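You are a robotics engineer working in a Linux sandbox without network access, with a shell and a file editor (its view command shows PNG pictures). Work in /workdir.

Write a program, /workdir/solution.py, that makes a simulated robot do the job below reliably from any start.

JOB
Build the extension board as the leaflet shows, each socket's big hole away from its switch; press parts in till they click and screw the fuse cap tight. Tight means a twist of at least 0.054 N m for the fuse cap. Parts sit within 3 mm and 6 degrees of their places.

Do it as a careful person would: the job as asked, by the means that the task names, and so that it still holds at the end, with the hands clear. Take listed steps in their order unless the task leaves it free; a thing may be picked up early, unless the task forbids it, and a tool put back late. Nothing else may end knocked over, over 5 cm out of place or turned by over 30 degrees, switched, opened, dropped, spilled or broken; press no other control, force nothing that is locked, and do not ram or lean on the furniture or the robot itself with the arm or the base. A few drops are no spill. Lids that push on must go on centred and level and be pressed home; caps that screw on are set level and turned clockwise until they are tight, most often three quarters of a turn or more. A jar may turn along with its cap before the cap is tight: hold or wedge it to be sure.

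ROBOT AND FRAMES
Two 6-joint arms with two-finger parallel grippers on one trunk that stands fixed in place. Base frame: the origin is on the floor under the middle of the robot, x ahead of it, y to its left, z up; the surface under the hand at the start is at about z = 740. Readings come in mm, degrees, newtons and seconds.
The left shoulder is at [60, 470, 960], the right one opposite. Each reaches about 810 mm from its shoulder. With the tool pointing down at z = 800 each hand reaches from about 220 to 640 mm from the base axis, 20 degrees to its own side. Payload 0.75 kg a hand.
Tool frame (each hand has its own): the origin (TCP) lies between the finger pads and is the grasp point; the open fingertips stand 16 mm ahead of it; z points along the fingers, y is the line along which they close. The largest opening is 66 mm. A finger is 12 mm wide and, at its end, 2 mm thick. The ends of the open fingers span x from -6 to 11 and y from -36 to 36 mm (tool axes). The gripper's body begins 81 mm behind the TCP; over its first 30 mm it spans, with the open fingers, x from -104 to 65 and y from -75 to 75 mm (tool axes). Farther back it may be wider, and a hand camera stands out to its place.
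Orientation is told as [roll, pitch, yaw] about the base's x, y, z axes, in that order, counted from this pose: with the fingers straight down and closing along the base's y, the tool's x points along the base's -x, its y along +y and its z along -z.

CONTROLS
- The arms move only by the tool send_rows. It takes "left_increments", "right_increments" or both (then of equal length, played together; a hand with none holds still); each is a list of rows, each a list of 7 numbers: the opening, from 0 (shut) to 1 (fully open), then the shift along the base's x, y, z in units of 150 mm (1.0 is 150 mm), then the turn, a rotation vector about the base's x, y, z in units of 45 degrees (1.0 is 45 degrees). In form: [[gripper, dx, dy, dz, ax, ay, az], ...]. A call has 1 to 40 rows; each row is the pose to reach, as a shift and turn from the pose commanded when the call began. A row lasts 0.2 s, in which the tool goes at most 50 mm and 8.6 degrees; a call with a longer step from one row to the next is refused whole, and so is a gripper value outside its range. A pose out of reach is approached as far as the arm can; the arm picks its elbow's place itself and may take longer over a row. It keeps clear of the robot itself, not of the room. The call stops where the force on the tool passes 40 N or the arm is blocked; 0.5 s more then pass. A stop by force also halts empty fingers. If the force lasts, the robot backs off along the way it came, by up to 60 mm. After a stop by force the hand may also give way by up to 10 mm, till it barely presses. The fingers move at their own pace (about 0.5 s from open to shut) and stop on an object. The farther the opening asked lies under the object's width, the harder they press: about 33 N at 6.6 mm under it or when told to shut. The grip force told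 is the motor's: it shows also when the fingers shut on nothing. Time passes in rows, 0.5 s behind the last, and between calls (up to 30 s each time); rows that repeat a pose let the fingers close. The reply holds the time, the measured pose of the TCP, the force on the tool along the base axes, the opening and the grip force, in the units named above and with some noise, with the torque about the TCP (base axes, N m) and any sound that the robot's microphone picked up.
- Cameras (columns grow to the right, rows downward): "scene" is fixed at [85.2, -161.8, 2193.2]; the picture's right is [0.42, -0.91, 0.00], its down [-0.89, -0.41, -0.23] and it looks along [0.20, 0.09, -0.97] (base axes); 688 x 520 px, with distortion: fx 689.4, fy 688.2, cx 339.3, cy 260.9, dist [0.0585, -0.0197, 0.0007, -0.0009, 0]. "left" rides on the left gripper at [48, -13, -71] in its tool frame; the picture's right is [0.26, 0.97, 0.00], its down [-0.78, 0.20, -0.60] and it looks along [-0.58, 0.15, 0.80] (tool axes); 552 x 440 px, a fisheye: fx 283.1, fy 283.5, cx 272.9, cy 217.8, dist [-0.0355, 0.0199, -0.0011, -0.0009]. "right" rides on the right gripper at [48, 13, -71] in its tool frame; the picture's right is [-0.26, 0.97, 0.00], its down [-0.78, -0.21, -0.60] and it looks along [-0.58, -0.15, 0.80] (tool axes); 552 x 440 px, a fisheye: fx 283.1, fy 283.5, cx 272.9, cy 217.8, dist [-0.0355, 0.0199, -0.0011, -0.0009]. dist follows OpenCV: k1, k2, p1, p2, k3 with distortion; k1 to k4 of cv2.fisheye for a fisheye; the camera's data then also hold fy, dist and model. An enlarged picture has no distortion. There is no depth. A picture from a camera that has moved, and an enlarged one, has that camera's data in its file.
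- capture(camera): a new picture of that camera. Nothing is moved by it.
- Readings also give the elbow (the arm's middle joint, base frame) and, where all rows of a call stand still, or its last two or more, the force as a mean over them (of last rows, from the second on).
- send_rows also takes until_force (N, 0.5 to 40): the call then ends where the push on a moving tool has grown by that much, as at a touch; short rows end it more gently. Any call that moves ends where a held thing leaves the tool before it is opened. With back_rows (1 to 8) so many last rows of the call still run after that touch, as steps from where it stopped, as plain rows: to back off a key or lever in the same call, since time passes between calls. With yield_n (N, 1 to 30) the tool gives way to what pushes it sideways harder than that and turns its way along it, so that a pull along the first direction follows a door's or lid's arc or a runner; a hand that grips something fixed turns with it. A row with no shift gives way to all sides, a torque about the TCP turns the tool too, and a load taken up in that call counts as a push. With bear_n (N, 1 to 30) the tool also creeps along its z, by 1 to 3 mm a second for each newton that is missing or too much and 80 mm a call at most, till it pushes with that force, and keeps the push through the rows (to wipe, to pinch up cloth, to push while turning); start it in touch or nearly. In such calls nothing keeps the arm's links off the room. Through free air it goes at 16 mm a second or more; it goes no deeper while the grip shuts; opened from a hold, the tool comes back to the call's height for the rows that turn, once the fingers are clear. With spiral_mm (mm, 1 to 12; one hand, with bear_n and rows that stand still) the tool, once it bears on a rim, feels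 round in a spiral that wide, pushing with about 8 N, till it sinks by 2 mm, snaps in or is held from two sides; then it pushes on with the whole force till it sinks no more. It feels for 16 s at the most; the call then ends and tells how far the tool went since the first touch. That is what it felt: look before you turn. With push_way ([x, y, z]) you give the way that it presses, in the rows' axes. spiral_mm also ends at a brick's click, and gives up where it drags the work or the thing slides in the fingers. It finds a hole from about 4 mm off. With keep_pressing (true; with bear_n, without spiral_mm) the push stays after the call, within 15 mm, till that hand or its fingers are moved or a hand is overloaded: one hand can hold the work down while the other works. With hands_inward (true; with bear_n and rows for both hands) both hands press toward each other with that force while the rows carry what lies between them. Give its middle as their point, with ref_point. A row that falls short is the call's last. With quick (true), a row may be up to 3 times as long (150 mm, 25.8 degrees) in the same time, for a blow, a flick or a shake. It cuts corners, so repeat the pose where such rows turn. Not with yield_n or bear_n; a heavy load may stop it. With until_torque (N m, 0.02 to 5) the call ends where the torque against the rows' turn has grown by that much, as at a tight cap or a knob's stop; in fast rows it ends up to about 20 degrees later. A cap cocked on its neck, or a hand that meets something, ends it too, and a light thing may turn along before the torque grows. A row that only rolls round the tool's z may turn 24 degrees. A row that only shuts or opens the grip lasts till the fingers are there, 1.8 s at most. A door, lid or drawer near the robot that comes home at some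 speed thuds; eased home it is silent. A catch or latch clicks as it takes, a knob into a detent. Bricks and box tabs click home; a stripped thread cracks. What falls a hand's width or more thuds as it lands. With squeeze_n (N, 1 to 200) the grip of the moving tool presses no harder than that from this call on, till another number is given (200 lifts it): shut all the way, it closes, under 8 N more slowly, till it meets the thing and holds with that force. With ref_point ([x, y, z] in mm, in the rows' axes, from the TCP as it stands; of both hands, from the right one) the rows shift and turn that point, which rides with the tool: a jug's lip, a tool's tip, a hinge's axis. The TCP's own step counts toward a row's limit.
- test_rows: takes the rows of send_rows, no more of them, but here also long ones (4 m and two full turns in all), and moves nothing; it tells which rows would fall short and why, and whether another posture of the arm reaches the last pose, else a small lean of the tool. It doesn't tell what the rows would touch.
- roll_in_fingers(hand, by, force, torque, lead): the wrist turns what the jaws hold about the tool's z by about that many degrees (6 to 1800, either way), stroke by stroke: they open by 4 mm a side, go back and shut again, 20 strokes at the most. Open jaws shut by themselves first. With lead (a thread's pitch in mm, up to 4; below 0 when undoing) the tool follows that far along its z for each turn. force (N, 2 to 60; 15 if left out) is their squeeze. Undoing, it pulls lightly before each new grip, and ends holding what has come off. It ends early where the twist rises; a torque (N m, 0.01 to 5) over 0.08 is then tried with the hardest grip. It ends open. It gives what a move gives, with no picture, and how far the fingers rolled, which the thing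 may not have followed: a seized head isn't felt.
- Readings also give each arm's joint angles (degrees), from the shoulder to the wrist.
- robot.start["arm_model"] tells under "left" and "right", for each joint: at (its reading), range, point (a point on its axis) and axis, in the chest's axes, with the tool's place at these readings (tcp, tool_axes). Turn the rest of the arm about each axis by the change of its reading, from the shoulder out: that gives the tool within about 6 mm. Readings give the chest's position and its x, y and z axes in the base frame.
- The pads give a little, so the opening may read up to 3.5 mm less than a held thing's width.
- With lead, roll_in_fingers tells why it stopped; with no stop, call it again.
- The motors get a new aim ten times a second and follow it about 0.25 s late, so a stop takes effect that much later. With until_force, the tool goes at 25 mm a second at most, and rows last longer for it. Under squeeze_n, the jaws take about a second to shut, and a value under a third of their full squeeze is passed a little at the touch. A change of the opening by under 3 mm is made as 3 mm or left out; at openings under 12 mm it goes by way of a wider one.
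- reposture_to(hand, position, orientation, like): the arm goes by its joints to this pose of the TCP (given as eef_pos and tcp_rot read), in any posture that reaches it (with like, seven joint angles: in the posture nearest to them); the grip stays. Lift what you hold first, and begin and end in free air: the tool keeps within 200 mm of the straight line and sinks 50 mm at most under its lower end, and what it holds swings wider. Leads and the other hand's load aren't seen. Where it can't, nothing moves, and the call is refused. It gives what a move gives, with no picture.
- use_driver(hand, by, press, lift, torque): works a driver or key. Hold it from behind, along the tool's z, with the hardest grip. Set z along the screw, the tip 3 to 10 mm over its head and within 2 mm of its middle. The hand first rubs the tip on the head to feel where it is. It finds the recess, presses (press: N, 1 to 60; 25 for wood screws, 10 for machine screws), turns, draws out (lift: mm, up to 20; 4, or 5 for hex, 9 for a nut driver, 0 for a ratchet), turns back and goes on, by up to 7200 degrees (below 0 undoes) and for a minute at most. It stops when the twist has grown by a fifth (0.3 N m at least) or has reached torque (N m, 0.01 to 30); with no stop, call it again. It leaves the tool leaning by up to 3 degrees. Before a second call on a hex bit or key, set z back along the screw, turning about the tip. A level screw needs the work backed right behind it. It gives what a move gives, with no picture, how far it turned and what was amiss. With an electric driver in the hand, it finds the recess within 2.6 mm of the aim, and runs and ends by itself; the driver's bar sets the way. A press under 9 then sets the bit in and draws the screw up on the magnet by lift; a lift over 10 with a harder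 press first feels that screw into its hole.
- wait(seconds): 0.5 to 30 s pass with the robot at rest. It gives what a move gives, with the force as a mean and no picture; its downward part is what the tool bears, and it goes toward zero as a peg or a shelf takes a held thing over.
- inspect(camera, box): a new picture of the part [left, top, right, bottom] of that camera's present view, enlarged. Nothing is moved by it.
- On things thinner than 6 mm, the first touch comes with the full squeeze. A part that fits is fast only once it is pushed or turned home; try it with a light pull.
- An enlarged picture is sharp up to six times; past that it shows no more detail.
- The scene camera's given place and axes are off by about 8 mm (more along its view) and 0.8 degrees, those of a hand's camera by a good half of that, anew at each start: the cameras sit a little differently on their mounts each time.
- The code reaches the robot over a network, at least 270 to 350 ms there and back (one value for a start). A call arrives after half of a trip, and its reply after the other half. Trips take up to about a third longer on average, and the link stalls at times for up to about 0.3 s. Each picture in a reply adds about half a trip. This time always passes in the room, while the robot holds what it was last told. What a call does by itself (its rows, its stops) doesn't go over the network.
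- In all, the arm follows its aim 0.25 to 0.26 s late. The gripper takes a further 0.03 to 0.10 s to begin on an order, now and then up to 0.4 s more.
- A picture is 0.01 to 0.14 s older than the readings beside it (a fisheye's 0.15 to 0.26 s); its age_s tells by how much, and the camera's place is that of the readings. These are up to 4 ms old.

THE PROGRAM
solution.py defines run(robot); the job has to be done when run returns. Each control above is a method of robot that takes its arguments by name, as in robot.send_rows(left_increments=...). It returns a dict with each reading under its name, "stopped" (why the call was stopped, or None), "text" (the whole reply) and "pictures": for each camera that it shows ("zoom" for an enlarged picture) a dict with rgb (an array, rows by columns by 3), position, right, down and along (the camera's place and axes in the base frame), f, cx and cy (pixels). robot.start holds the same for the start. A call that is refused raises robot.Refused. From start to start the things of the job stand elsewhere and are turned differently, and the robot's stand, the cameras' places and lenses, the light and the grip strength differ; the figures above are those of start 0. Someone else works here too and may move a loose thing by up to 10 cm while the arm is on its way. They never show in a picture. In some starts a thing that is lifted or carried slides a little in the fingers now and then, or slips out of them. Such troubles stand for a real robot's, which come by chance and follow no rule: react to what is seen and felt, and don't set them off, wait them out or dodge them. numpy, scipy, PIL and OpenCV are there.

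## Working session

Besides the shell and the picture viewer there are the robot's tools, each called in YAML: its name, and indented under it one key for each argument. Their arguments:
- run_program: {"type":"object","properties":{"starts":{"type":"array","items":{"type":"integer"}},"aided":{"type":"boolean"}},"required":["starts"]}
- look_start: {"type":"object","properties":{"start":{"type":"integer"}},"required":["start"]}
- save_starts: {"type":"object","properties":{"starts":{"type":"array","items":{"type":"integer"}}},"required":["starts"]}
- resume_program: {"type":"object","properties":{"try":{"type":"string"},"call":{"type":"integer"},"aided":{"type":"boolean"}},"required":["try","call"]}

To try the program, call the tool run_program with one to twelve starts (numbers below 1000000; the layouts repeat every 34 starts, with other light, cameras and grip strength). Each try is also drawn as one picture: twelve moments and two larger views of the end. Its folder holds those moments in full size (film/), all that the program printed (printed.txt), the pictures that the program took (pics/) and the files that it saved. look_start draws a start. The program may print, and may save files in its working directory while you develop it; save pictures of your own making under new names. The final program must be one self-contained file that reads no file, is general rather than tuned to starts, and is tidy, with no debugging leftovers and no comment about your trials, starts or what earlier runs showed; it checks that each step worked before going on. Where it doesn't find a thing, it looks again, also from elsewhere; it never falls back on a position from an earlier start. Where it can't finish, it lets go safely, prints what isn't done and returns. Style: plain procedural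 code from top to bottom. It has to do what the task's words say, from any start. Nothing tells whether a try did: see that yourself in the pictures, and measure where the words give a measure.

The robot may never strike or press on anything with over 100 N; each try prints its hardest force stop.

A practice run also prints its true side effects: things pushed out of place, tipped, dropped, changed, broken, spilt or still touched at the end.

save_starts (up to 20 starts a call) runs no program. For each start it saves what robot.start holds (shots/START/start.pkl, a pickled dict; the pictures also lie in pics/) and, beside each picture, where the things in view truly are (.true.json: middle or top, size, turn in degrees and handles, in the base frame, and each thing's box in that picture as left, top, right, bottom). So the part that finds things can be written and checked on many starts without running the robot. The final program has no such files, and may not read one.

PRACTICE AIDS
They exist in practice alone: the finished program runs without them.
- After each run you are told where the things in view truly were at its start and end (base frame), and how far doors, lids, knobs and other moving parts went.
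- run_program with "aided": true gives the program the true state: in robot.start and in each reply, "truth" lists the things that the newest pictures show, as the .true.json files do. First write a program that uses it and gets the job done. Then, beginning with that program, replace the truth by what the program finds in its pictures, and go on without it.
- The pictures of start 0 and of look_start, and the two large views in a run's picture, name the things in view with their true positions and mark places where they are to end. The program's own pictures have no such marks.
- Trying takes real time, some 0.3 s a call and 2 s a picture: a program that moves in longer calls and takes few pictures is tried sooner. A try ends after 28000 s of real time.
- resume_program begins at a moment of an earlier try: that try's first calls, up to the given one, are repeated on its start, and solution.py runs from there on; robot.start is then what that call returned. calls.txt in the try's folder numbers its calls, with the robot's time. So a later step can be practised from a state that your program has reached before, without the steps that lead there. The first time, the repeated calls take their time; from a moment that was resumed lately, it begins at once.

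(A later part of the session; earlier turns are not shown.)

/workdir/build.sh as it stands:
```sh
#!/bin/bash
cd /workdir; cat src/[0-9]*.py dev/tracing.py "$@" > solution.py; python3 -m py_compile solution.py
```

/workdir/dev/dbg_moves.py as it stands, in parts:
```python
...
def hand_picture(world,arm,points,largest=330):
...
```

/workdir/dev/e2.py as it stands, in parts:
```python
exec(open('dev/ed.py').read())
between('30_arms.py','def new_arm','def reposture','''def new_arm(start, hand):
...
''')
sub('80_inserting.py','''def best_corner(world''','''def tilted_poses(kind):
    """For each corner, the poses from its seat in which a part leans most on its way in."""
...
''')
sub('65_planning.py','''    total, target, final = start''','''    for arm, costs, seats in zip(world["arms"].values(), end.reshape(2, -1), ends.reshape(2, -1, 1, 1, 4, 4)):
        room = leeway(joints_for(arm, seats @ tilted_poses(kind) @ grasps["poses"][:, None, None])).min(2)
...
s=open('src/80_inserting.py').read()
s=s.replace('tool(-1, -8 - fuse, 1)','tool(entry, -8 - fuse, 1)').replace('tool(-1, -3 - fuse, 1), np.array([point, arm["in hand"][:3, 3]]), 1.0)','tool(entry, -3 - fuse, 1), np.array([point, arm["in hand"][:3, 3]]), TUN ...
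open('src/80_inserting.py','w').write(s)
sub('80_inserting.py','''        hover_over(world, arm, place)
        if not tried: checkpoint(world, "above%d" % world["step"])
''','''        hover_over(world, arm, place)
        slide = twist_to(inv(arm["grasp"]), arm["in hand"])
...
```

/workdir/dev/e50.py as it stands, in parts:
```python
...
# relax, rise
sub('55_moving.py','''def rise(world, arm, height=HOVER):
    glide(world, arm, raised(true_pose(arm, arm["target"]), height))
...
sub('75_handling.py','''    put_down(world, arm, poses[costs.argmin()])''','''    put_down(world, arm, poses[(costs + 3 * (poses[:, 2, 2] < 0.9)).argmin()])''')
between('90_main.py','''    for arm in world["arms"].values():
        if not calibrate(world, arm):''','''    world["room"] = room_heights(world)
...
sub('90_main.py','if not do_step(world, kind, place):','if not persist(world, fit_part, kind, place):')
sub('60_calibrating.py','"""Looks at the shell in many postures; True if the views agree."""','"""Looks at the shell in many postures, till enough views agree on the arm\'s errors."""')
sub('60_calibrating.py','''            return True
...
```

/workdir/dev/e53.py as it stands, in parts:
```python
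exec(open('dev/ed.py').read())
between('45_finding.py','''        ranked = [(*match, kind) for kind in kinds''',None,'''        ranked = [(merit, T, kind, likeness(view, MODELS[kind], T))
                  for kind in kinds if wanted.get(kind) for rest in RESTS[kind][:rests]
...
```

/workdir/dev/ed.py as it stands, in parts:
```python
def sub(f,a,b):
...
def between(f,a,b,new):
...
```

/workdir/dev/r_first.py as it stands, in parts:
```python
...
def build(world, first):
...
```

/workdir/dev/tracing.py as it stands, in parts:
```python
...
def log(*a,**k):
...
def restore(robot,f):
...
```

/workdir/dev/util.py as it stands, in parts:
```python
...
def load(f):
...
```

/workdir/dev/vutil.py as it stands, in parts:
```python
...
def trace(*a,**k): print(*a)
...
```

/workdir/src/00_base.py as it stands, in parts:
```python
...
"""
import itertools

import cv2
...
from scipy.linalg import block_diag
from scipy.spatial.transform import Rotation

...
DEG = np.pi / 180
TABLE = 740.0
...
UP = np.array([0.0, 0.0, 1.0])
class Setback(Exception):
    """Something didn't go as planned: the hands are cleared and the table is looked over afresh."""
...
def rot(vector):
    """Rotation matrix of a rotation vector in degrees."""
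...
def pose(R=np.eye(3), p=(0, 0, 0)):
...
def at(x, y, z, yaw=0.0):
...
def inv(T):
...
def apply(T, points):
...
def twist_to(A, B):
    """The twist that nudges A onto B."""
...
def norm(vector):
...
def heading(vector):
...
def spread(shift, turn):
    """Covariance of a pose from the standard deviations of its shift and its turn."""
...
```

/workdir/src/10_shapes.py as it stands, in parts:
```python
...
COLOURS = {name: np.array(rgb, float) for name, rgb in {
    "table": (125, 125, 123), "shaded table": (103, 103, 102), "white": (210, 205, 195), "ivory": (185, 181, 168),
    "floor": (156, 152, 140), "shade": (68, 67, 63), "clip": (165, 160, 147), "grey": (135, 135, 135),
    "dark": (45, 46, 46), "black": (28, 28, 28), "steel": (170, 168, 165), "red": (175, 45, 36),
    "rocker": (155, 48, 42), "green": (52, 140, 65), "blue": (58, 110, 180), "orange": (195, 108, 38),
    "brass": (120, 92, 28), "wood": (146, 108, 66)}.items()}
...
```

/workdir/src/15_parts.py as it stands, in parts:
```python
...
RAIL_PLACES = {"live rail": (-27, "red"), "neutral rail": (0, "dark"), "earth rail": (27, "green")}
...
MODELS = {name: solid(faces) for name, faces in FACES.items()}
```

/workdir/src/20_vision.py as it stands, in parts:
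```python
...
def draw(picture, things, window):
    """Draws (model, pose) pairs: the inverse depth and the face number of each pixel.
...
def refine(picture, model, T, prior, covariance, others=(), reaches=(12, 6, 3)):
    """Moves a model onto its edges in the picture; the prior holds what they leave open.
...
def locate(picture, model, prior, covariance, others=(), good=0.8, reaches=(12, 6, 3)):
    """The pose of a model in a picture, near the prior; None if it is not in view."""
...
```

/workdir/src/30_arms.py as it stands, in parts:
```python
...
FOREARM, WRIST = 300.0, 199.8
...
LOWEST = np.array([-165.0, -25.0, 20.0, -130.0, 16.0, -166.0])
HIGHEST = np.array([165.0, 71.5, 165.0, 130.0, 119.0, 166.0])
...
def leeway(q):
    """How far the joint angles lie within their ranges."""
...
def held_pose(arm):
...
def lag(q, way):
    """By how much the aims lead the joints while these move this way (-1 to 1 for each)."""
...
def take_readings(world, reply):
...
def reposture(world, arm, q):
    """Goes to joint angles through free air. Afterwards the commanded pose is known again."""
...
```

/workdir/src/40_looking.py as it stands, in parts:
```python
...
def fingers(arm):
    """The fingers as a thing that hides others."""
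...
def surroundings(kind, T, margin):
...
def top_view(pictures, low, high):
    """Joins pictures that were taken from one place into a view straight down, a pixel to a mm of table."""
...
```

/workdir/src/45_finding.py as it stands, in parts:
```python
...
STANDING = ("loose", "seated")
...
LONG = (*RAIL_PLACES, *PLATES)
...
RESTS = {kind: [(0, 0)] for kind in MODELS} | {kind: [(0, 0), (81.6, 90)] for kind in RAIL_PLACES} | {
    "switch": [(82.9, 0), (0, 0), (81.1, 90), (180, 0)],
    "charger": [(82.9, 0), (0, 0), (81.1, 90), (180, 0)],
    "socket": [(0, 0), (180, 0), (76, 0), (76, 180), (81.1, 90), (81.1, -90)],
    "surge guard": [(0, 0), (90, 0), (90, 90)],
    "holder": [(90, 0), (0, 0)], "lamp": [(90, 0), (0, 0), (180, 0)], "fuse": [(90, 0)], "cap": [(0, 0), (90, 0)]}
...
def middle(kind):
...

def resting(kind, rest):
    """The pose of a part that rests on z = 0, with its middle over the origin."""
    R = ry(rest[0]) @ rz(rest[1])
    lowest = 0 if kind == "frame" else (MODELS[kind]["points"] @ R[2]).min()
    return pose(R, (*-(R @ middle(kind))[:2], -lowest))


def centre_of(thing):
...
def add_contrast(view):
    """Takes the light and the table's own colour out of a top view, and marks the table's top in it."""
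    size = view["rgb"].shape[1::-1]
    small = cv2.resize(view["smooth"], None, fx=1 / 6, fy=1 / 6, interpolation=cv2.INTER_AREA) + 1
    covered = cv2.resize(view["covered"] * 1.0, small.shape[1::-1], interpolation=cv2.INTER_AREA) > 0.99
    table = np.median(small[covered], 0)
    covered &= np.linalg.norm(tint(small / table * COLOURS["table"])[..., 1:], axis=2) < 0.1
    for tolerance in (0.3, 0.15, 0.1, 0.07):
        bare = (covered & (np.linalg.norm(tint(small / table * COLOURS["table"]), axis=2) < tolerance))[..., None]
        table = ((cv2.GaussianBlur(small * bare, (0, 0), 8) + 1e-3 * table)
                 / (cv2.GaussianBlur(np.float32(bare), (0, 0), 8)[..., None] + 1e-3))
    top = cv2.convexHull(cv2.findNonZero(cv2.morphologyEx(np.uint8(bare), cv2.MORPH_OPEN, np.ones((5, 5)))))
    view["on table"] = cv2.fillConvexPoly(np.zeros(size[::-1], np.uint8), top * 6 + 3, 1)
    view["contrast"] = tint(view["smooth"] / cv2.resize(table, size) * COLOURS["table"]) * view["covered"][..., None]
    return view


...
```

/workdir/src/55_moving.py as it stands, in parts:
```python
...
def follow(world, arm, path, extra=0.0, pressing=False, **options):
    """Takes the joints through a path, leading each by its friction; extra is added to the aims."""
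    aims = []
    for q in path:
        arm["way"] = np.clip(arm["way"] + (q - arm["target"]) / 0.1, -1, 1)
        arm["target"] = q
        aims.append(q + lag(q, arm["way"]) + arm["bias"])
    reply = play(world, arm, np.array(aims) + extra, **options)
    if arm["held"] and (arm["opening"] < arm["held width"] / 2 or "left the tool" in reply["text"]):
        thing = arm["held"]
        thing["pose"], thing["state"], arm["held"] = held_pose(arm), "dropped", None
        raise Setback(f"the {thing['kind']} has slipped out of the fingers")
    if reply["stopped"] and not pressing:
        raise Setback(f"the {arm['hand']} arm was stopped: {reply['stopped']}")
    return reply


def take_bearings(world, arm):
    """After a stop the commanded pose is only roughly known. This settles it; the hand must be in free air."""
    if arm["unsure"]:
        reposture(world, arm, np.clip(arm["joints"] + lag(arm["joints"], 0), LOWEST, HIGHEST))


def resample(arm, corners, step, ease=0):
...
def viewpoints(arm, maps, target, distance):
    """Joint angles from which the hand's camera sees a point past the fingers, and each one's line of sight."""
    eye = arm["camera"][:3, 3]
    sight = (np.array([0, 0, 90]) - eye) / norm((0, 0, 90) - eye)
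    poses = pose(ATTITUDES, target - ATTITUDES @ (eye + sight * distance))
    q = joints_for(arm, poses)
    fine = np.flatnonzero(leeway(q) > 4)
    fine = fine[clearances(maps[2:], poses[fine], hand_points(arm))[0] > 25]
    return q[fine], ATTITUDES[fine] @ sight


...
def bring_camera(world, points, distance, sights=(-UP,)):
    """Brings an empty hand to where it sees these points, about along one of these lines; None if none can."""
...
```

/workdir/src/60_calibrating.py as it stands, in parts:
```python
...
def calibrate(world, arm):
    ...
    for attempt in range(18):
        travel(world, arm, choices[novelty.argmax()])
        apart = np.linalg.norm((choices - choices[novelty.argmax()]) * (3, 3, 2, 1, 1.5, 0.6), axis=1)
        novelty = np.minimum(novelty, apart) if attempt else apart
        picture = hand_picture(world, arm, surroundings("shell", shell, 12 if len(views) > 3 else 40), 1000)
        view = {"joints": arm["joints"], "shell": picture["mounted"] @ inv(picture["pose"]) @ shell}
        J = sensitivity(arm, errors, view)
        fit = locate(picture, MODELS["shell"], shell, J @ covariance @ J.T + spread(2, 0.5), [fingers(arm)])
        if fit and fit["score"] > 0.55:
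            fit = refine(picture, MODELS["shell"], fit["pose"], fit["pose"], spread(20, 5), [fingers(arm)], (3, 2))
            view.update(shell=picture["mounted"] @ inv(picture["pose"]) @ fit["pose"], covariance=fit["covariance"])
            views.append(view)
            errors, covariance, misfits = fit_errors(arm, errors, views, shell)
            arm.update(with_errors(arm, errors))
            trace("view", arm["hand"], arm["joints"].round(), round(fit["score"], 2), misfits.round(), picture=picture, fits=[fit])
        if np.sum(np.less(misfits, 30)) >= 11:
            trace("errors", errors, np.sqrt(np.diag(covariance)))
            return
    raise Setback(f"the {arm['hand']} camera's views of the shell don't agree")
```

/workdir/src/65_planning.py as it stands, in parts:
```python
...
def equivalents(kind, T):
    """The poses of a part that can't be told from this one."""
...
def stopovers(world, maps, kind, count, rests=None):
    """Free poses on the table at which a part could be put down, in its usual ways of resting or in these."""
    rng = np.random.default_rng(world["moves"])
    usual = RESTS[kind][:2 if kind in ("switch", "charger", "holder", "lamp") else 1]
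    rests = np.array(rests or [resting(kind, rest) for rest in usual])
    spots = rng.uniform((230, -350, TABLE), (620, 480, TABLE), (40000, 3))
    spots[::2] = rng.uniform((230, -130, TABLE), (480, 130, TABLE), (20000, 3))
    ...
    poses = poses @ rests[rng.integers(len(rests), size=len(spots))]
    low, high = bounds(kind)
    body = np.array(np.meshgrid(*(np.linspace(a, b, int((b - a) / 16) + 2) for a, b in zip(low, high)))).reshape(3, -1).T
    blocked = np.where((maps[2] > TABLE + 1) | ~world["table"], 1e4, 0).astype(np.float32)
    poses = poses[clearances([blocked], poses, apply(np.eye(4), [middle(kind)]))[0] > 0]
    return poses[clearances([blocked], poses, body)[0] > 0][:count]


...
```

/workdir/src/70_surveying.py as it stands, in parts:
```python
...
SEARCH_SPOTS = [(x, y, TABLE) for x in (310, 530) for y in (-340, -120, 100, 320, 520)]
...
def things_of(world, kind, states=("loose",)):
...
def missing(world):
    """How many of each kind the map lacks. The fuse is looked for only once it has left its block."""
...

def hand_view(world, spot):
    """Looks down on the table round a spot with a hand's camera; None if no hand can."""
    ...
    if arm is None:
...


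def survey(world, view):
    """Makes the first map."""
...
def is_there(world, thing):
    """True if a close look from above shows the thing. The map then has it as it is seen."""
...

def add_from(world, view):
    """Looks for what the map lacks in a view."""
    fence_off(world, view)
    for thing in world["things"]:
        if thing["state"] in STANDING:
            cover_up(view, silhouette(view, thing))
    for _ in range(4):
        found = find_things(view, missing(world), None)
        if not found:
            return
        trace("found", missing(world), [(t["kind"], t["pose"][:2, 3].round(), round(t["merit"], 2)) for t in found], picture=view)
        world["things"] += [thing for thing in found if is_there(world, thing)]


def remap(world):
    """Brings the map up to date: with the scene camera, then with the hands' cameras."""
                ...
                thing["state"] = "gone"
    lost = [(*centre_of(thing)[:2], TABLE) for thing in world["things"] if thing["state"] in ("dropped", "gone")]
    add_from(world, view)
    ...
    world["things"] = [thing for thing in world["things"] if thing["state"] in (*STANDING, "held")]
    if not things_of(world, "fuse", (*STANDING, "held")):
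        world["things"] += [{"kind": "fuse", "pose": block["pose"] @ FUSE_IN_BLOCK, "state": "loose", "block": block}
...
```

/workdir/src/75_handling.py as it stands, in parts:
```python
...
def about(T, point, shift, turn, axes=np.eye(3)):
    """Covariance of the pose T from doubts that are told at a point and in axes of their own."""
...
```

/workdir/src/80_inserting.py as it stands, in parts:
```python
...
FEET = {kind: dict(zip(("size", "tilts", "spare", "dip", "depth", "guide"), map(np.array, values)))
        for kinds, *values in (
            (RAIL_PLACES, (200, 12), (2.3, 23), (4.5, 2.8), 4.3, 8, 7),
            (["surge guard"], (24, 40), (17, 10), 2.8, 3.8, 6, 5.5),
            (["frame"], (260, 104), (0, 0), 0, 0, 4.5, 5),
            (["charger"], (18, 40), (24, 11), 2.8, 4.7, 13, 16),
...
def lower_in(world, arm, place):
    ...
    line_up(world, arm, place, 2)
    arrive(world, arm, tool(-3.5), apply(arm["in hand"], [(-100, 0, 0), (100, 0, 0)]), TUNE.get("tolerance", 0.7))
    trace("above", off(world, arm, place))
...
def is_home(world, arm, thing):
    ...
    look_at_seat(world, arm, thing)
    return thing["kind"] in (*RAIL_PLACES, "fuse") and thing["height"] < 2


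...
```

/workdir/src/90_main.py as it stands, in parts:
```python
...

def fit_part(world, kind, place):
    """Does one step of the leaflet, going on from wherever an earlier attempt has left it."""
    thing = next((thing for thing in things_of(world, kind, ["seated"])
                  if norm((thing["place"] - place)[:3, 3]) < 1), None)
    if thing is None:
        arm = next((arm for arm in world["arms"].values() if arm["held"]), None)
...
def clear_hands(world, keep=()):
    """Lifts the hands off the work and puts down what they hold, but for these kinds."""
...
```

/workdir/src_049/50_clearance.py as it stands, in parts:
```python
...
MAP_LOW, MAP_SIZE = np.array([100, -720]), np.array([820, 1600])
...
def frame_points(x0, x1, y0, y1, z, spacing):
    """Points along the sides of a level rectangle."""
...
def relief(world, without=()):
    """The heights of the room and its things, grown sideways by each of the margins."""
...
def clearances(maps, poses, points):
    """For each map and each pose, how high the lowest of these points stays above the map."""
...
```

```bash
cd /workdir && cp -r src src_bak_061 && python3 - <<'EOF'
exec(open('dev/ed.py').read())
# 1
sub('55_moving.py','''    fine = np.flatnonzero(leeway(q) > 4)
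''','''    fine = np.flatnonzero((leeway(q) > 4) & (poses[:, 0, 3] - WRIST * poses[:, 0, 2] > 150))
''')
sub('55_moving.py','''    if reply["stopped"] and not pressing:
        raise Setback(f"the {arm['hand']} arm was stopped: {reply['stopped']}")
''','''    if (reply["stopped"] or "out of reach" in reply["text"]) and not pressing:
        raise Setback(f"the {arm['hand']} arm was stopped: {reply['stopped'] or 'out of reach'}")
''')
sub('55_moving.py','''    if arm["unsure"]:
        reposture(world, arm, np.clip(arm["joints"] + lag(arm["joints"], 0), LOWEST, HIGHEST))
''','''    if arm["unsure"]:
        with contextlib.suppress(world["robot"].Refused):
            reposture(world, arm, np.clip(arm["joints"] + lag(arm["joints"], 0), LOWEST, HIGHEST))
''')
sub('00_base.py','import itertools\n','import contextlib\nimport itertools\n')
sub('00_base.py','from scipy.spatial','from scipy.optimize import linprog\nfrom scipy.spatial')
# 2
sub('45_finding.py','''    table = np.median(small[covered], 0)
''','''    table = np.median(small[covered], 0) if covered.any() else COLOURS["table"]
''')
sub('45_finding.py','''    top = cv2.convexHull(cv2.findNonZero(cv2.morphologyEx(np.uint8(bare), cv2.MORPH_OPEN, np.ones((5, 5)))))
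    view["on table"] = cv2.fillConvexPoly(np.zeros(size[::-1], np.uint8), top * 6 + 3, 1)
''','''    top = cv2.findNonZero(cv2.morphologyEx(np.uint8(bare), cv2.MORPH_OPEN, np.ones((5, 5))))
    view["on table"] = np.zeros(size[::-1], np.uint8)
    if top is not None:
        cv2.fillConvexPoly(view["on table"], cv2.convexHull(top) * 6 + 3, 1)
''')
sub('60_calibrating.py','''        if fit and fit["score"] > 0.55:
            fit = refine(picture, MODELS["shell"], fit["pose"], fit["pose"], spread(20, 5), [fingers(arm)], (3, 2))
            view.update''','''        fit = fit and refine(picture, MODELS["shell"], fit["pose"], fit["pose"], spread(20, 5), [fingers(arm)], (3, 2))
        if fit and fit["score"] > 0.55:
            view.update''')
# 3
sub('80_inserting.py','''    return thing["kind"] in (*RAIL_PLACES, "fuse") and thing["height"] < 2
''','''    return thing["kind"] in (*RAIL_PLACES, "fuse") and thing["height"] < (4 if thing["kind"] == "fuse" else 2)
''')
sub('80_inserting.py','TUNE.get("tolerance", 0.7)','0.7')
# 4
sub('45_finding.py','''def resting(kind, rest):''','''def body_points(kind, spacing):
    """Points all through the box that holds a part."""
    lines = (np.linspace(a, b, int((b - a) / spacing) + 2) for a, b in zip(*bounds(kind)))
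    return np.array(list(itertools.product(*lines)))


def resting(kind, rest):''')
sub('65_planning.py','''    low, high = bounds(kind)
    body = np.array(np.meshgrid(*(np.linspace(a, b, int((b - a) / 16) + 2) for a, b in zip(low, high)))).reshape(3, -1).T
''','')
sub('65_planning.py','poses, body)[0] > 0][:count]','poses, body_points(kind, 16))[0] > 0][:count]')
sub('70_surveying.py','''def remap(world):''','''def laid_on(heights, kind, T):
    """The pose in which a part comes to lie on a map of heights if it sinks from T and tilts a little."""
    centre = pose(p=apply(T, middle(kind)))
    points = apply(T, body_points(kind, 7))
    ground = heights[tuple(np.clip(points[:, :2] - MAP_LOW, 0, MAP_SIZE - 1).astype(int).T)]
    rise_of_points = np.c_[np.ones(len(points)), points[:, :2] - centre[:2, 3]]
    height, slope_x, slope_y = linprog((1, 0, 0), -rise_of_points, points[:, 2] - ground,
                                       bounds=[(None, None), (-0.3, 0.3), (-0.3, 0.3)]).x
    return centre @ pose(rot(np.array([slope_y, -slope_x, 0]) / DEG), UP * height) @ inv(centre) @ T


def search_round(world, thing):
    """Looks closely for a part that has fallen, in the ways in which it could lie on or against others."""
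    kind, spot = thing["kind"], np.r_[centre_of(thing)[:2], TABLE]
    model, reach = MODELS[kind], 60 + np.ptp(surroundings(kind, thing["pose"], 0)[:, :2], axis=0) / 2
    region = spot + frame_points(-reach[0], reach[0], -reach[1], reach[1], 30, 30)
    arm = bring_camera(world, region, 130 + reach.max())
    if arm is None:
        return
    picture, heights = hand_picture(world, arm, region), relief(world)[0]
    yaws = heading(thing["pose"][:3, 0]) + (np.arange(-24, 25, 12) if kind in LONG else np.arange(0, 360, 45))
    guesses = [laid_on(heights, kind, at(*spot + (x, y, 0), yaw) @ resting(kind, rest)) for rest in RESTS[kind][:3]
               for yaw in yaws for x, y in itertools.product(range(-60, 61, 24), repeat=2)]
    fits, solid_ground = [], cv2.erode(heights, np.ones((11, 11)))
    for guess in [thing["pose"], *guesses]:
        swing = (3, 3, 5) if kind in LONG else (10, 10, 18)
        covariance = about(guess, apply(guess, middle(kind)), (10, 10, 5), swing)
        fit = locate(picture, model, guess, covariance, [fingers(arm)], good=0)
        if fit and clearances([solid_ground], fit["pose"][None], model["points"])[0, 0] > -5:
            fits.append(fit)
    fits.sort(key=lambda fit: -fit["score"] * min(len(fit["matched"]) / 300, 1))
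    trace("round", kind, [round(fit["score"], 2) for fit in fits[:8]], picture=picture, fits=fits[:1])
    for fit in fits[:2]:
        found = {"kind": kind, "pose": fit["pose"], "state": "loose", "propped": True}
        if is_there(world, found):
            return world["things"].append(found)


def remap(world):''')
between('70_surveying.py','''    lost = [(*centre_of''','''    if not things_of(world, "fuse"''','''    add_from(world, view)
    for thing in [thing for thing in world["things"] if thing["state"] in ("dropped", "gone")]:
        if thing["kind"] in missing(world):
            look_down(world, (*centre_of(thing)[:2], TABLE))
        if thing["kind"] in missing(world) and (thing["state"] == "dropped" or thing.get("propped")):
            search_round(world, thing)
    for spot in SEARCH_SPOTS:
        if missing(world):
            look_down(world, spot)
    world["things"] = [thing for thing in world["things"]
                       if thing["state"] in (*STANDING, "held") or thing["kind"] in missing(world).keys() - {"fuse"}]
''')
between('70_surveying.py','def hand_view','def survey','')
sub('70_surveying.py','''def laid_on(''','''def look_down(world, spot):
    """Looks for what the map lacks on the table round a spot, with a hand's camera."""
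    spot = np.array(spot, float)
    arm = bring_camera(world, spot + frame_points(-110, 110, -110, 110, 0, 40), 300)
    if arm is None:
        return
    picture = hand_picture(world, arm, frame_points(*(spot[[0, 0, 1, 1]] + (-180, 180, -180, 180)), TABLE, 40))
    hidden = draw(picture, [fingers(arm)], (0, 0, *picture["rgb"].shape[1::-1]))[1] > 0
    picture["rgb"] = picture["rgb"] * ~hidden[..., None]
    view = top_view([picture], spot[:2] - 180, spot[:2] + 180)
    view["covered"] &= cv2.erode(view["rgb"].max(2), np.ones((7, 7))) > 0
    add_from(world, add_contrast(view))


def laid_on(''')
sub('90_main.py','''def fit_part(world, kind, place):
    """Does one step of the leaflet, going on from wherever an earlier attempt has left it."""
    thing = next((thing for thing in things_of(world, kind, ["seated"])
                  if norm((thing["place"] - place)[:3, 3]) < 1), None)
''','''def part_in(world, kind, place):
    """The part that is in this place already, be it put in or fallen in; None if there is none."""
    board = world["board"]["pose"]
    for thing in things_of(world, kind, STANDING):
        if thing["state"] == "seated" and norm((thing["place"] - place)[:3, 3]) < 1:
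            return thing
        for T in equivalents(kind, thing["pose"]) if thing["state"] == "loose" else ():
            error = twist_to(board @ place, T)
            if norm(error[:2]) < 2 and error[2] < FEET[kind]["guide"] - 2 and norm(error[3:]) < 9:
                thing.update(state="seated", place=place, pose=board @ place, height=max(error[2], 0), clicked=False)
                return thing
    return None


def fit_part(world, kind, place):
    """Does one step of the leaflet, going on from wherever an earlier attempt has left it."""
    thing = part_in(world, kind, place)
''')
EOF
python3 dev/undef.py; grep -n "hand_view" src/*.py; python3 dev/lg.py 054_start7 4 0 200 | tail -22; grep -n CHECKPOINT runs/054_start6/log.txt | tail -4;  python3 dev/lg.py 054_start6 16 0 200 | tail -32
```

```text
unused x in lathe
unused y in lathe
unused diameter in lathe
unused T in placed
unused seen in refine
unused world in enlarge
unused ys in enlarge
unused side in fence_off
unused rests in find_things
unused spacing in frame_points
unused spacing in finger_points
unused without in relief
unused stations in resample
unused T in sensitivity
unused maps in options
unused inserting in options
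unused tools in options
unused openings in options
unused but in board_model
unused kind in things_of
unused states in things_of
unused thing in neighbours
unused reach in neighbours
unused doubt in best_fit
unused enough in look_in_hand
unused corner in tilted_poses
unused tried in best_corner
unused guide in work_in
unused maps in press_with_fingertips
unused k in log
unused k in print
unused guide in run
unused rep in run
never used: ['_', 'grasps_of', 'rail_faces', 'run', 'sys', 'time']
[546] put down [-1.3 3.1 .74 .17 -.14 .21] [-8. 3.4 10.] 
[561] look frame .79 [-.89 3.1 .85 .08 -0.1 .16] #98
[561] plan frame left True 1.0 20.5 30 [547.0 259.0 740.9] [430.6 16.6 769.4] tilts [0 0] 
[566] look frame .78 [-.11 -.52 -.34 .02 .23 .09] #99
[569] at grasp [.43 .41 .73 -.04 -.15 -.31] [1.7 0.2 2.9] 
[570] shut 20.0 20.5 [.33 .51 .23 -.04 -.15 -.21] [-4.5 1.5 4.7] 
[572] in hand frame [0.7 .93 .89] [.33 .66 -.31 -.35 -.48 -.25] #100
[572] aside [0 80 10] 2.5 
[573] ROBOT send_rows stopped in row 8 left hand: the held thing left the tool; the commanded pose is now the measured one
Setback: the frame has slipped out of the fingers.
[583] board anew .41 [-2.5 2.2 -.75 0.3 .54 .12] 
Setback: no frame is to be found.
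[633] board anew .39 [-2.4 2.3 -.73 .38 .46 .16] 
Setback: no frame is to be found.
[677] board anew .39 [-2.5 2.2 -.61 .29 .27 .17] 
Setback: no frame is to be found.
[721] board anew .40 [-2.6 2.3 -.59 0.2 .26 .21] 
Setback: no frame is to be found.
[765] board anew .44 [-2.6 2.1 -.87 0.2 .92 .14] 
Setback: no frame is to be found.
Not done: frame charger socket socket socket socket switch switch switch switch holder lamp cover fuse cap.
139 lines
509:CHECKPOINT above14 736
538:CHECKPOINT done14 767
561:CHECKPOINT above15 805
578:CHECKPOINT done15 822
cover 
[822] plan cover right False 4.0 56.8 66 [554.8 -140.2 740.] [369.6 29.2 740.] tilts [0 0] 
[828] look cover .83 [1.0 .82 .96 -.25 -.07 .25] #197
[831] at grasp [.62 -.46 1.2 -.23 -.01 .08] [-0.8 -0.5 1.1] 
[832] shut 56.2 56.8 [1.2 -.57 .57 -.21 -.21 .17] [-3.1 -1.7 4.3] 
[833] ROBOT send_rows stopped in row 8 right hand: the held thing left the tool; the commanded pose is now the measured one
Setback: the cover has slipped out of the fingers.
[844] found {'cover': 1} ['cover' [554. -141.] .92] #198
[847] look cover .89 [1.0 .43 .83 -.23 -.05 .17] #199
[847] plan cover right False 4.0 56.8 66 [554.7 -140.2 740.8] [359.8 37.0 740.] tilts [0 0] 
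[853] look cover .86 [.24 -0.1 .06 -.04 -0. -.02] #200
[855] at grasp [-0.2 -.61 -.51 .09 .18 .11] [-1.2 -0.6 2.2] 
[856] shut 56.2 56.8 [-.19 -.93 -1.5 -.02 .08 -.09] [-3.5 -2.3 3.2] 
[858] in hand cover [.71 .93 .87] [.23 0.2 -.68 -.34 0.1 .01] #201
[859] ROBOT send_rows stopped in row 9 right hand: the held thing left the tool; the commanded pose is now the measured one
Setback: the cover has slipped out of the fingers.
[870] found {'cover': 1} ['cover' [468. -32.] .66] #202
[873] look cover .26 [-7.2 -2.7 -.08 .25 .05 1.6] #203
18 lines
```

```bash
cd /workdir && cat > dev/r_drop.py <<'EOF'
def run(robot):
    DROP={6:('054_start6','done15',201,859,16),7:('054_start7','done3',100,573,4)}
    d,ck,p,calls,step=DROP[WHICH]
    world=restore(robot,'/workdir/runs/%s/ck_%s.pkl'%(d,ck))
    P=pickle.load(open('/workdir/runs/%s/p%03d.pkl'%(d,p),'rb'))
    world['things']=P['things'];world['board']=next(t for t in P['things'] if t['kind']=='shell')
    for h,a in world['arms'].items(): a.update(P['arms'][h])
    world['robot'].calls=calls
    take_readings(world,robot.start)
    for a in world['arms'].values():
        if a['held']:
            t=a['held'];t['pose'],t['state'],a['held']=held_pose(a),'dropped',None
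            a.update(aim=a['joints'],target=a['joints'],way=np.zeros(6),unsure=True)
    t0=time.time();clear_hands(world);remap(world);log('remap took',time.time()-t0)
    build(world,step)
EOF
echo "WHICH=6" > dev/which.py; ./build.sh dev/dbg.py dev/which.py dev/r_drop.py; sed -n 855,862p runs/054_start6/calls.txt; ls runs/054_start7/ck*
```

```text
855 1802.1 s send_rows
856 1803.8 s send_rows
857 1806.2 s send_rows
858 1806.5 s inspect
859 1810.0 s send_rows
860 1812.2 s send_rows
861 1813.3 s reposture_to
862 1820.0 s send_rows
runs/054_start7/ck_above0.pkl
runs/054_start7/ck_above1.pkl
runs/054_start7/ck_above2.pkl
runs/054_start7/ck_above3.pkl
runs/054_start7/ck_above4.pkl
runs/054_start7/ck_cal.pkl
runs/054_start7/ck_done0.pkl
runs/054_start7/ck_done1.pkl
runs/054_start7/ck_done2.pkl
runs/054_start7/ck_done3.pkl
```

resume_program:
  try: "054_start6"
  call: 859

```text
start 6: the program ran to its end; ended at 2326 s after 219 calls; force stops 1, the hardest at 43 N; side effects: none; picture: runs/061_start6/film.png
truly, at the start (base frame, mm): board shell middle [484.0, 135.0, 757.0], turned -93.0 degrees; earth rail middle [460.0, 439.0, 748.0], turned -98.0 degrees; neutral rail middle [373.0, 454.0, 748.0], turned -101.0 degrees; live rail middle [286.0, 447.0, 748.0], turned -86.0 degrees; cartridge fuse middle [606.0, 55.0, 760.0], turned -94.0 degrees; surge guard middle [656.0, -135.0, 748.0], turned -67.0 degrees; grid frame middle [613.0, 536.0, 746.0], turned -63.0 degrees; socket module middle [368.0, 242.0, 754.0], turned -170.0 degrees; switch module middle [432.0, -248.0, 751.0], turned 46.0 degrees; socket module middle [372.0, 154.0, 754.0], turned -78.0 degrees; switch module middle [308.0, -219.0, 751.0], turned -161.0 degrees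; socket module middle [350.0, 73.0, 754.0], turned 97.0 degrees; switch module middle [390.0, -50.0, 751.0], turned -15.0 degrees; socket module middle [303.0, -35.0, 754.0], turned 68.0 degrees; switch module middle [523.0, -336.0, 751.0], turned -115.0 degrees; charging module middle [397.0, -318.0, 751.0], turned -85.0 degrees
truly, at the end (base frame, mm): board shell middle [484.0, 134.0, 757.0], turned -90.0 degrees; earth rail middle [511.0, 114.0, 754.0], turned -90.0 degrees; neutral rail middle [484.0, 114.0, 754.0], turned -90.0 degrees; live rail middle [457.0, 114.0, 754.0], turned 90.0 degrees; grid frame middle [484.0, 134.0, 775.0], turned -90.0 degrees; socket module middle [508.0, 34.0, 778.0], turned -91.0 degrees; switch module middle [454.0, 87.0, 778.0], turned 89.0 degrees; socket module middle [508.0, 86.0, 778.0], turned -90.0 degrees; switch module middle [455.0, 191.0, 778.0], turned -91.0 degrees; socket module middle [509.0, 138.0, 778.0], turned -91.0 degrees; switch module middle [455.0, 139.0, 778.0], turned 89.0 degrees; socket module middle [509.0, 190.0, 778.0], turned -91.0 degrees; switch module middle [454.0, 35.0, 778.0], turned -89.0 degrees; charging module middle [509.0, 240.0, 778.0], turned 89.0 degrees; pilot lamp middle [455.0, 221.0, 779.0], turned -1.0 degrees; fuse holder middle [455.0, 248.0, 782.0], turned 67.0 degrees
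The extension board is built and its fuse cap is tight.
```

```bash
cd /workdir; cut -c1-200 runs/061_start6/log.txt | grep -v corners | head -60
```

```text
[870] found {'cover': 1} [('cover', array([468., -32.]), (0.63))] #1
[873] look cover 0.26 [-0.95 -0.84 -1.09  0.29 -0.2   0.38] #2
[877] round cover [(0.93), (0.93), (0.93), (0.93), (0.92), (0.92), (0.92), (0.92)] #3
[880] look cover 0.84 [ 0.34 -0.11  0.06  0.29  0.16  0.08] #4
remap took 92.19889116287231
[880] ===== 16 cover 
[880] plan cover left True 0.7 56.8 66 [462.06 -28.97 776.91] [494.85 147.94 790.95] tilts [13, 25] 
[886] look cover 0.9 [-1.02  0.09 -0.43  0.08 -0.04  0.15] #5
[889] at grasp [ 0.51  0.16 -0.69  0.05  0.19  0.09] [0.5 0.2 1.4] 
[890] shut 56.2 56.8 [ 0.38 -0.35 -1.3  -0.14  0.17 -0.03] [-5.3  6.5  2.4] 
[892] in hand cover [0.81 0.94 0.85] [ 0.43 -0.29  0.25  0.32  0.06  0.16] #6
[892] aside [80  0 40] 2.6441255471434646 
[897] in hand cover [0.87 0.9  0.85] [ 0.51 -0.19  0.47  0.15  0.15  0.11] #7
[897] board 0.87 [ 0.02 -0.76 -0.51  0.1   0.07  0.02] #8
CHECKPOINT above16 898
[903] in hand cover [0.8  0.92 0.84] [ 0.33 -0.01  0.24  0.2   0.02  0.18] #9
[903] board 0.89 [-0.43  0.52 -0.38  0.18  0.44 -0.1 ] #10
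[906] above [ 0.17  0.12 16.43  0.21 -0.05 -0.21] 
[909] lowered [ 0.55  0.64 11.16  0.29 -0.35 -0.12] 
[913] in hand cover [0.67 0.92 0.84] [ 0.43 -0.15  0.17  0.45 -0.63  0.26] #11
[913] board 0.92 [ 0.48 -0.18  0.21 -0.02 -0.04  0.06] #12
[913] in? 11.6 [ 0.57  0.54 10.54  0.51  0.32 -0.15] 
[914] aside [80  0 70] 2.6980721471796336 
[919] in hand cover [0.86 0.93 0.85] [ 0.24 -0.21  0.2   0.22 -0.77  0.08] #13
[919] board 0.9 [-0.64 -0.22 -0.11 -0.16 -0.08 -0.09] #14
[925] in hand cover [0.98 0.92 0.86] [ 0.24 -0.21  0.2   0.22 -0.77  0.08] #15
[925] board 0.88 [-0.16  0.57 -0.1   0.16  0.08 -0.14] #16
[929] above [ 0.03 -0.58 15.25 -0.04  0.19 -0.08] 
[932] lowered [ 0.54 -0.1   9.6   0.04  0.17  0.02] 
[936] in hand cover [0.91 0.92 0.86] [ 0.35 -0.24  0.29  0.25 -0.69  0.13] #17
[936] board 0.9 [ 0.34 -0.13  0.39 -0.01 -0.3   0.04] #18
[936] in? 9.8 [ 0.29 -0.25  9.37 -0.22  0.11 -0.05] 
[936] TRIES cover 2 
[941] board 0.84 [-0.11  0.2   0.   -0.18 -0.19  0.  ] #19
[941] seat cover [0.92 0.9 ] [array([-0.08,  0.07,  1.04, -0.11, -0.07, -0.05]), array([ 0.24,  0.04,  1.33, -0.16,  0.23,  0.21])] #20
[943] board 0.93 [-0.29 -0.58  0.16  0.12 -0.03  0.03] #21
[947] ROBOT send_rows heard: snap
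[947] press 12 [-1.28  0.41 -0.13  0.21  0.05 -0.18] [-4.7  2.6 18.1] 
CHECKPOINT done16 949
[949] ===== 17 fuse 
[949] plan fuse left True 6.5 6 16 [616.56  70.23 744.  ] [464.57 260.52 789.05] tilts [30, 30] 
[952] look block 0.84 [-1.89  0.24  0.71 -0.21  0.    0.19] #22
[956] at grasp [-0.71 -0.04 -0.82  0.38  0.2  -0.14] [-4.6  3.9  1.7] 
[957] shut 4.7 6 [-0.73 -0.47 -0.91  0.34  0.11 -0.15] [-8.1  7.1  2.6] 
[959] in hand fuse [0.84 0.89 0.86] [ 0.09  0.19  0.33 -0.26 -1.01  0.16] #23
[961] in hand fuse [1.01 0.92 0.91] [ 0.09  0.19  0.33 -0.26 -1.01  0.16] #24
[961] board 0.9 [ 1.01  0.48 -0.29 -0.03  0.02  0.09] #25
CHECKPOINT above17 961
[963] in hand fuse [0.85 0.86 0.76] [ 0.51  0.26  0.1  -0.49 -0.11 -0.05] #26
[963] board 0.91 [-0.17  0.18 -0.13  0.1  -0.06 -0.1 ] #27
[965] above [0.71 0.71] [  0.43   0.24  -3.19 -16.77  17.1    0.04] 
[968] dipped [ -0.73   0.21   3.86 -16.78  17.07   0.18] [2.2 0.5 2.7] 
[969] stage [ -0.97   0.3    4.24 -16.9   17.12   0.45] [-2.2  4.1  5.6] 
[970] stage [ 0.26  0.48  5.58 -8.5   8.65  0.37] [-6.5  4.   1.4] 
[971] stage [1.47 0.71 7.28 0.18 0.24 0.41] [-6.   2.8  0.7] 
[972] stage [ 1.05  1.09 14.51  0.34  0.12  0.26] [-0.2 -0.6  2.5] 
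[975] in hand fuse [0.25 0.   0.02] [ 0.51  0.26  0.1  -0.49 -0.11 -0.05] #28
[975] board 0.82 [-0.14 -0.52 -0.05 -0.14  0.18  0.12] #29
[975] in? 5.1 [-0.17  0.79  5.12  0.25  0.33  0.14] 
[975] TRIES fuse 1 
```

View /workdir/runs/061_start6/film.png

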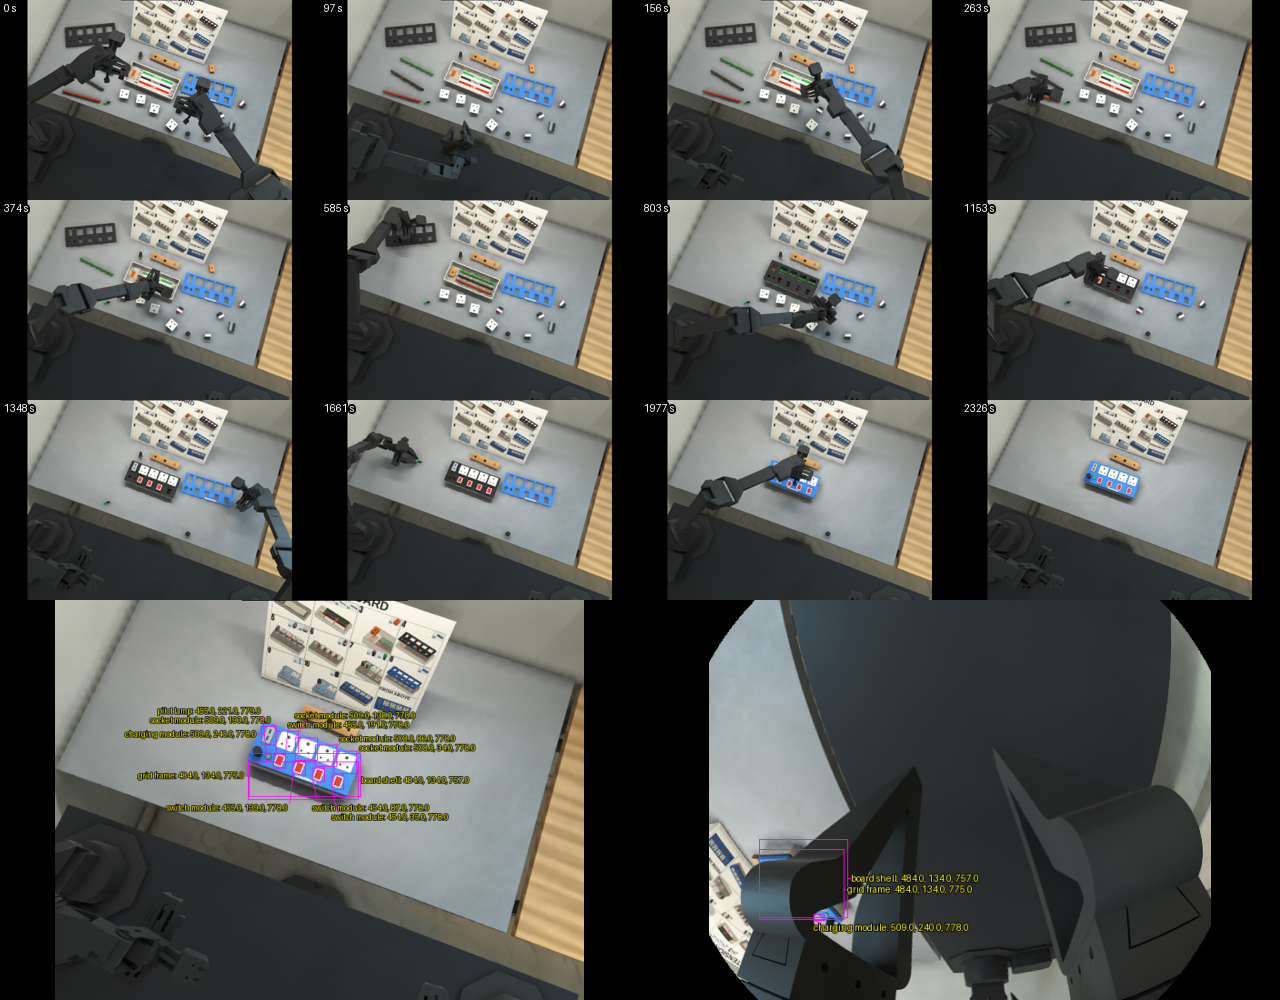

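```bash
cd /workdir && cut -c1-200 runs/061_start6/log.txt | grep -v corners | tail -n +61 | grep -E "ROBOT|stroke|seat|Setb|TRIES"; ls -la --time-style=full-iso runs/061_start6/o001.jpg runs/061_start6/o030.jpg runs/061_start6/log.txt runs/061_start6/film.png; ./build.sh dev/dbg.py
```

```text
[978] seat fuse [0.81 0.52] [array([-0.07,  0.21, -0.1 , -0.04, -0.7 ,  0.22]), array([ -3.1 ,   0.68,  19.82,  13.53, -46.29,  -5.  ])] #31
[1019] TRIES cap 1 
[1021] stroke 80.0 148.32027946293505 [ 1.16 -1.05  0.68] [0.11, 0.13, -0.05] [ 1.  -1.3  1.6] 19.8 
[1029] seat cap [0.72 0.68] [array([ 0.02, -0.04,  4.58,  0.93, -0.63, -0.37]), array([  0.94,   2.13,   6.67,   5.68,  -1.82, -12.  ])] #44
[1034] stroke 304.0 147.2815463287382 [-1.36 -0.33 -1.17] [-0.07, -0.07, 0.01] [-2.8  1.6  5.1] 20.9 
[1040] seat cap [0.69 0.8 ] [array([ 0.13,  0.  ,  3.37,  0.87, -0.45,  0.69]), array([ 1.13,  1.29,  5.5 ,  2.45, -1.78, -3.02])] #46
[1046] stroke 312.0 155.95728099004816 [-2.29 -0.16 -2.73] [0.04, -0.01, -0.02] [-0.8  1.   6.7] 21.2 
[1052] seat cap [0.79 0.8 ] [array([ 0.18, -0.02,  1.72,  0.85, -0.52,  0.11]), array([ 0.72,  1.13,  4.02,  1.66, -0.54,  0.41])] #48
[1056] ROBOT send_rows stopped in row 39 (left hand): the torque grew by the amount asked; the commanded pose is now the measured one
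[1056] stroke 312.0 152.20461089087843 [-0.69 -0.42 -1.98] [0.11, -0.03, -0.07] [ 1.2 -0.7 -0.9] 20.2 
[1063] seat cap [0.85 0.63] [array([ 0.09,  0.02,  0.35,  0.4 , -0.33, -0.23]), array([ 0.76,  1.06,  4.2 , -2.42,  0.78, -9.62])] #50
[1067] ROBOT send_rows stopped in row 2 (left hand): the torque grew by the amount asked; the commanded pose is now the measured one
[1067] stroke 312.0 -153.67040442422007 [ 1.02 -1.96  0.69] [-0.01, -0.01, -0.05] [ 3.7 -1.6  0.3] 20.9 
[1075] seat cap [0.79 0.64] [array([ 0.04,  0.07,  0.24,  0.41, -0.32, -0.34]), array([ 0.8 ,  1.11,  4.18, -2.32,  0.86,  2.05])] #52
-rw-r--r-- 1 agent agent 1210488 1970-01-01 00:00:00.000000000 +0000 runs/061_start6/film.png
-rw-r--r-- 1 agent agent    7950 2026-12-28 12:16:21.456807022 +0000 runs/061_start6/log.txt
-rw-r--r-- 1 agent agent   89192 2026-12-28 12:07:00.501804990 +0000 runs/061_start6/o001.jpg
-rw-r--r-- 1 agent agent   60327 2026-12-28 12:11:47.092564519 +0000 runs/061_start6/o030.jpg
```

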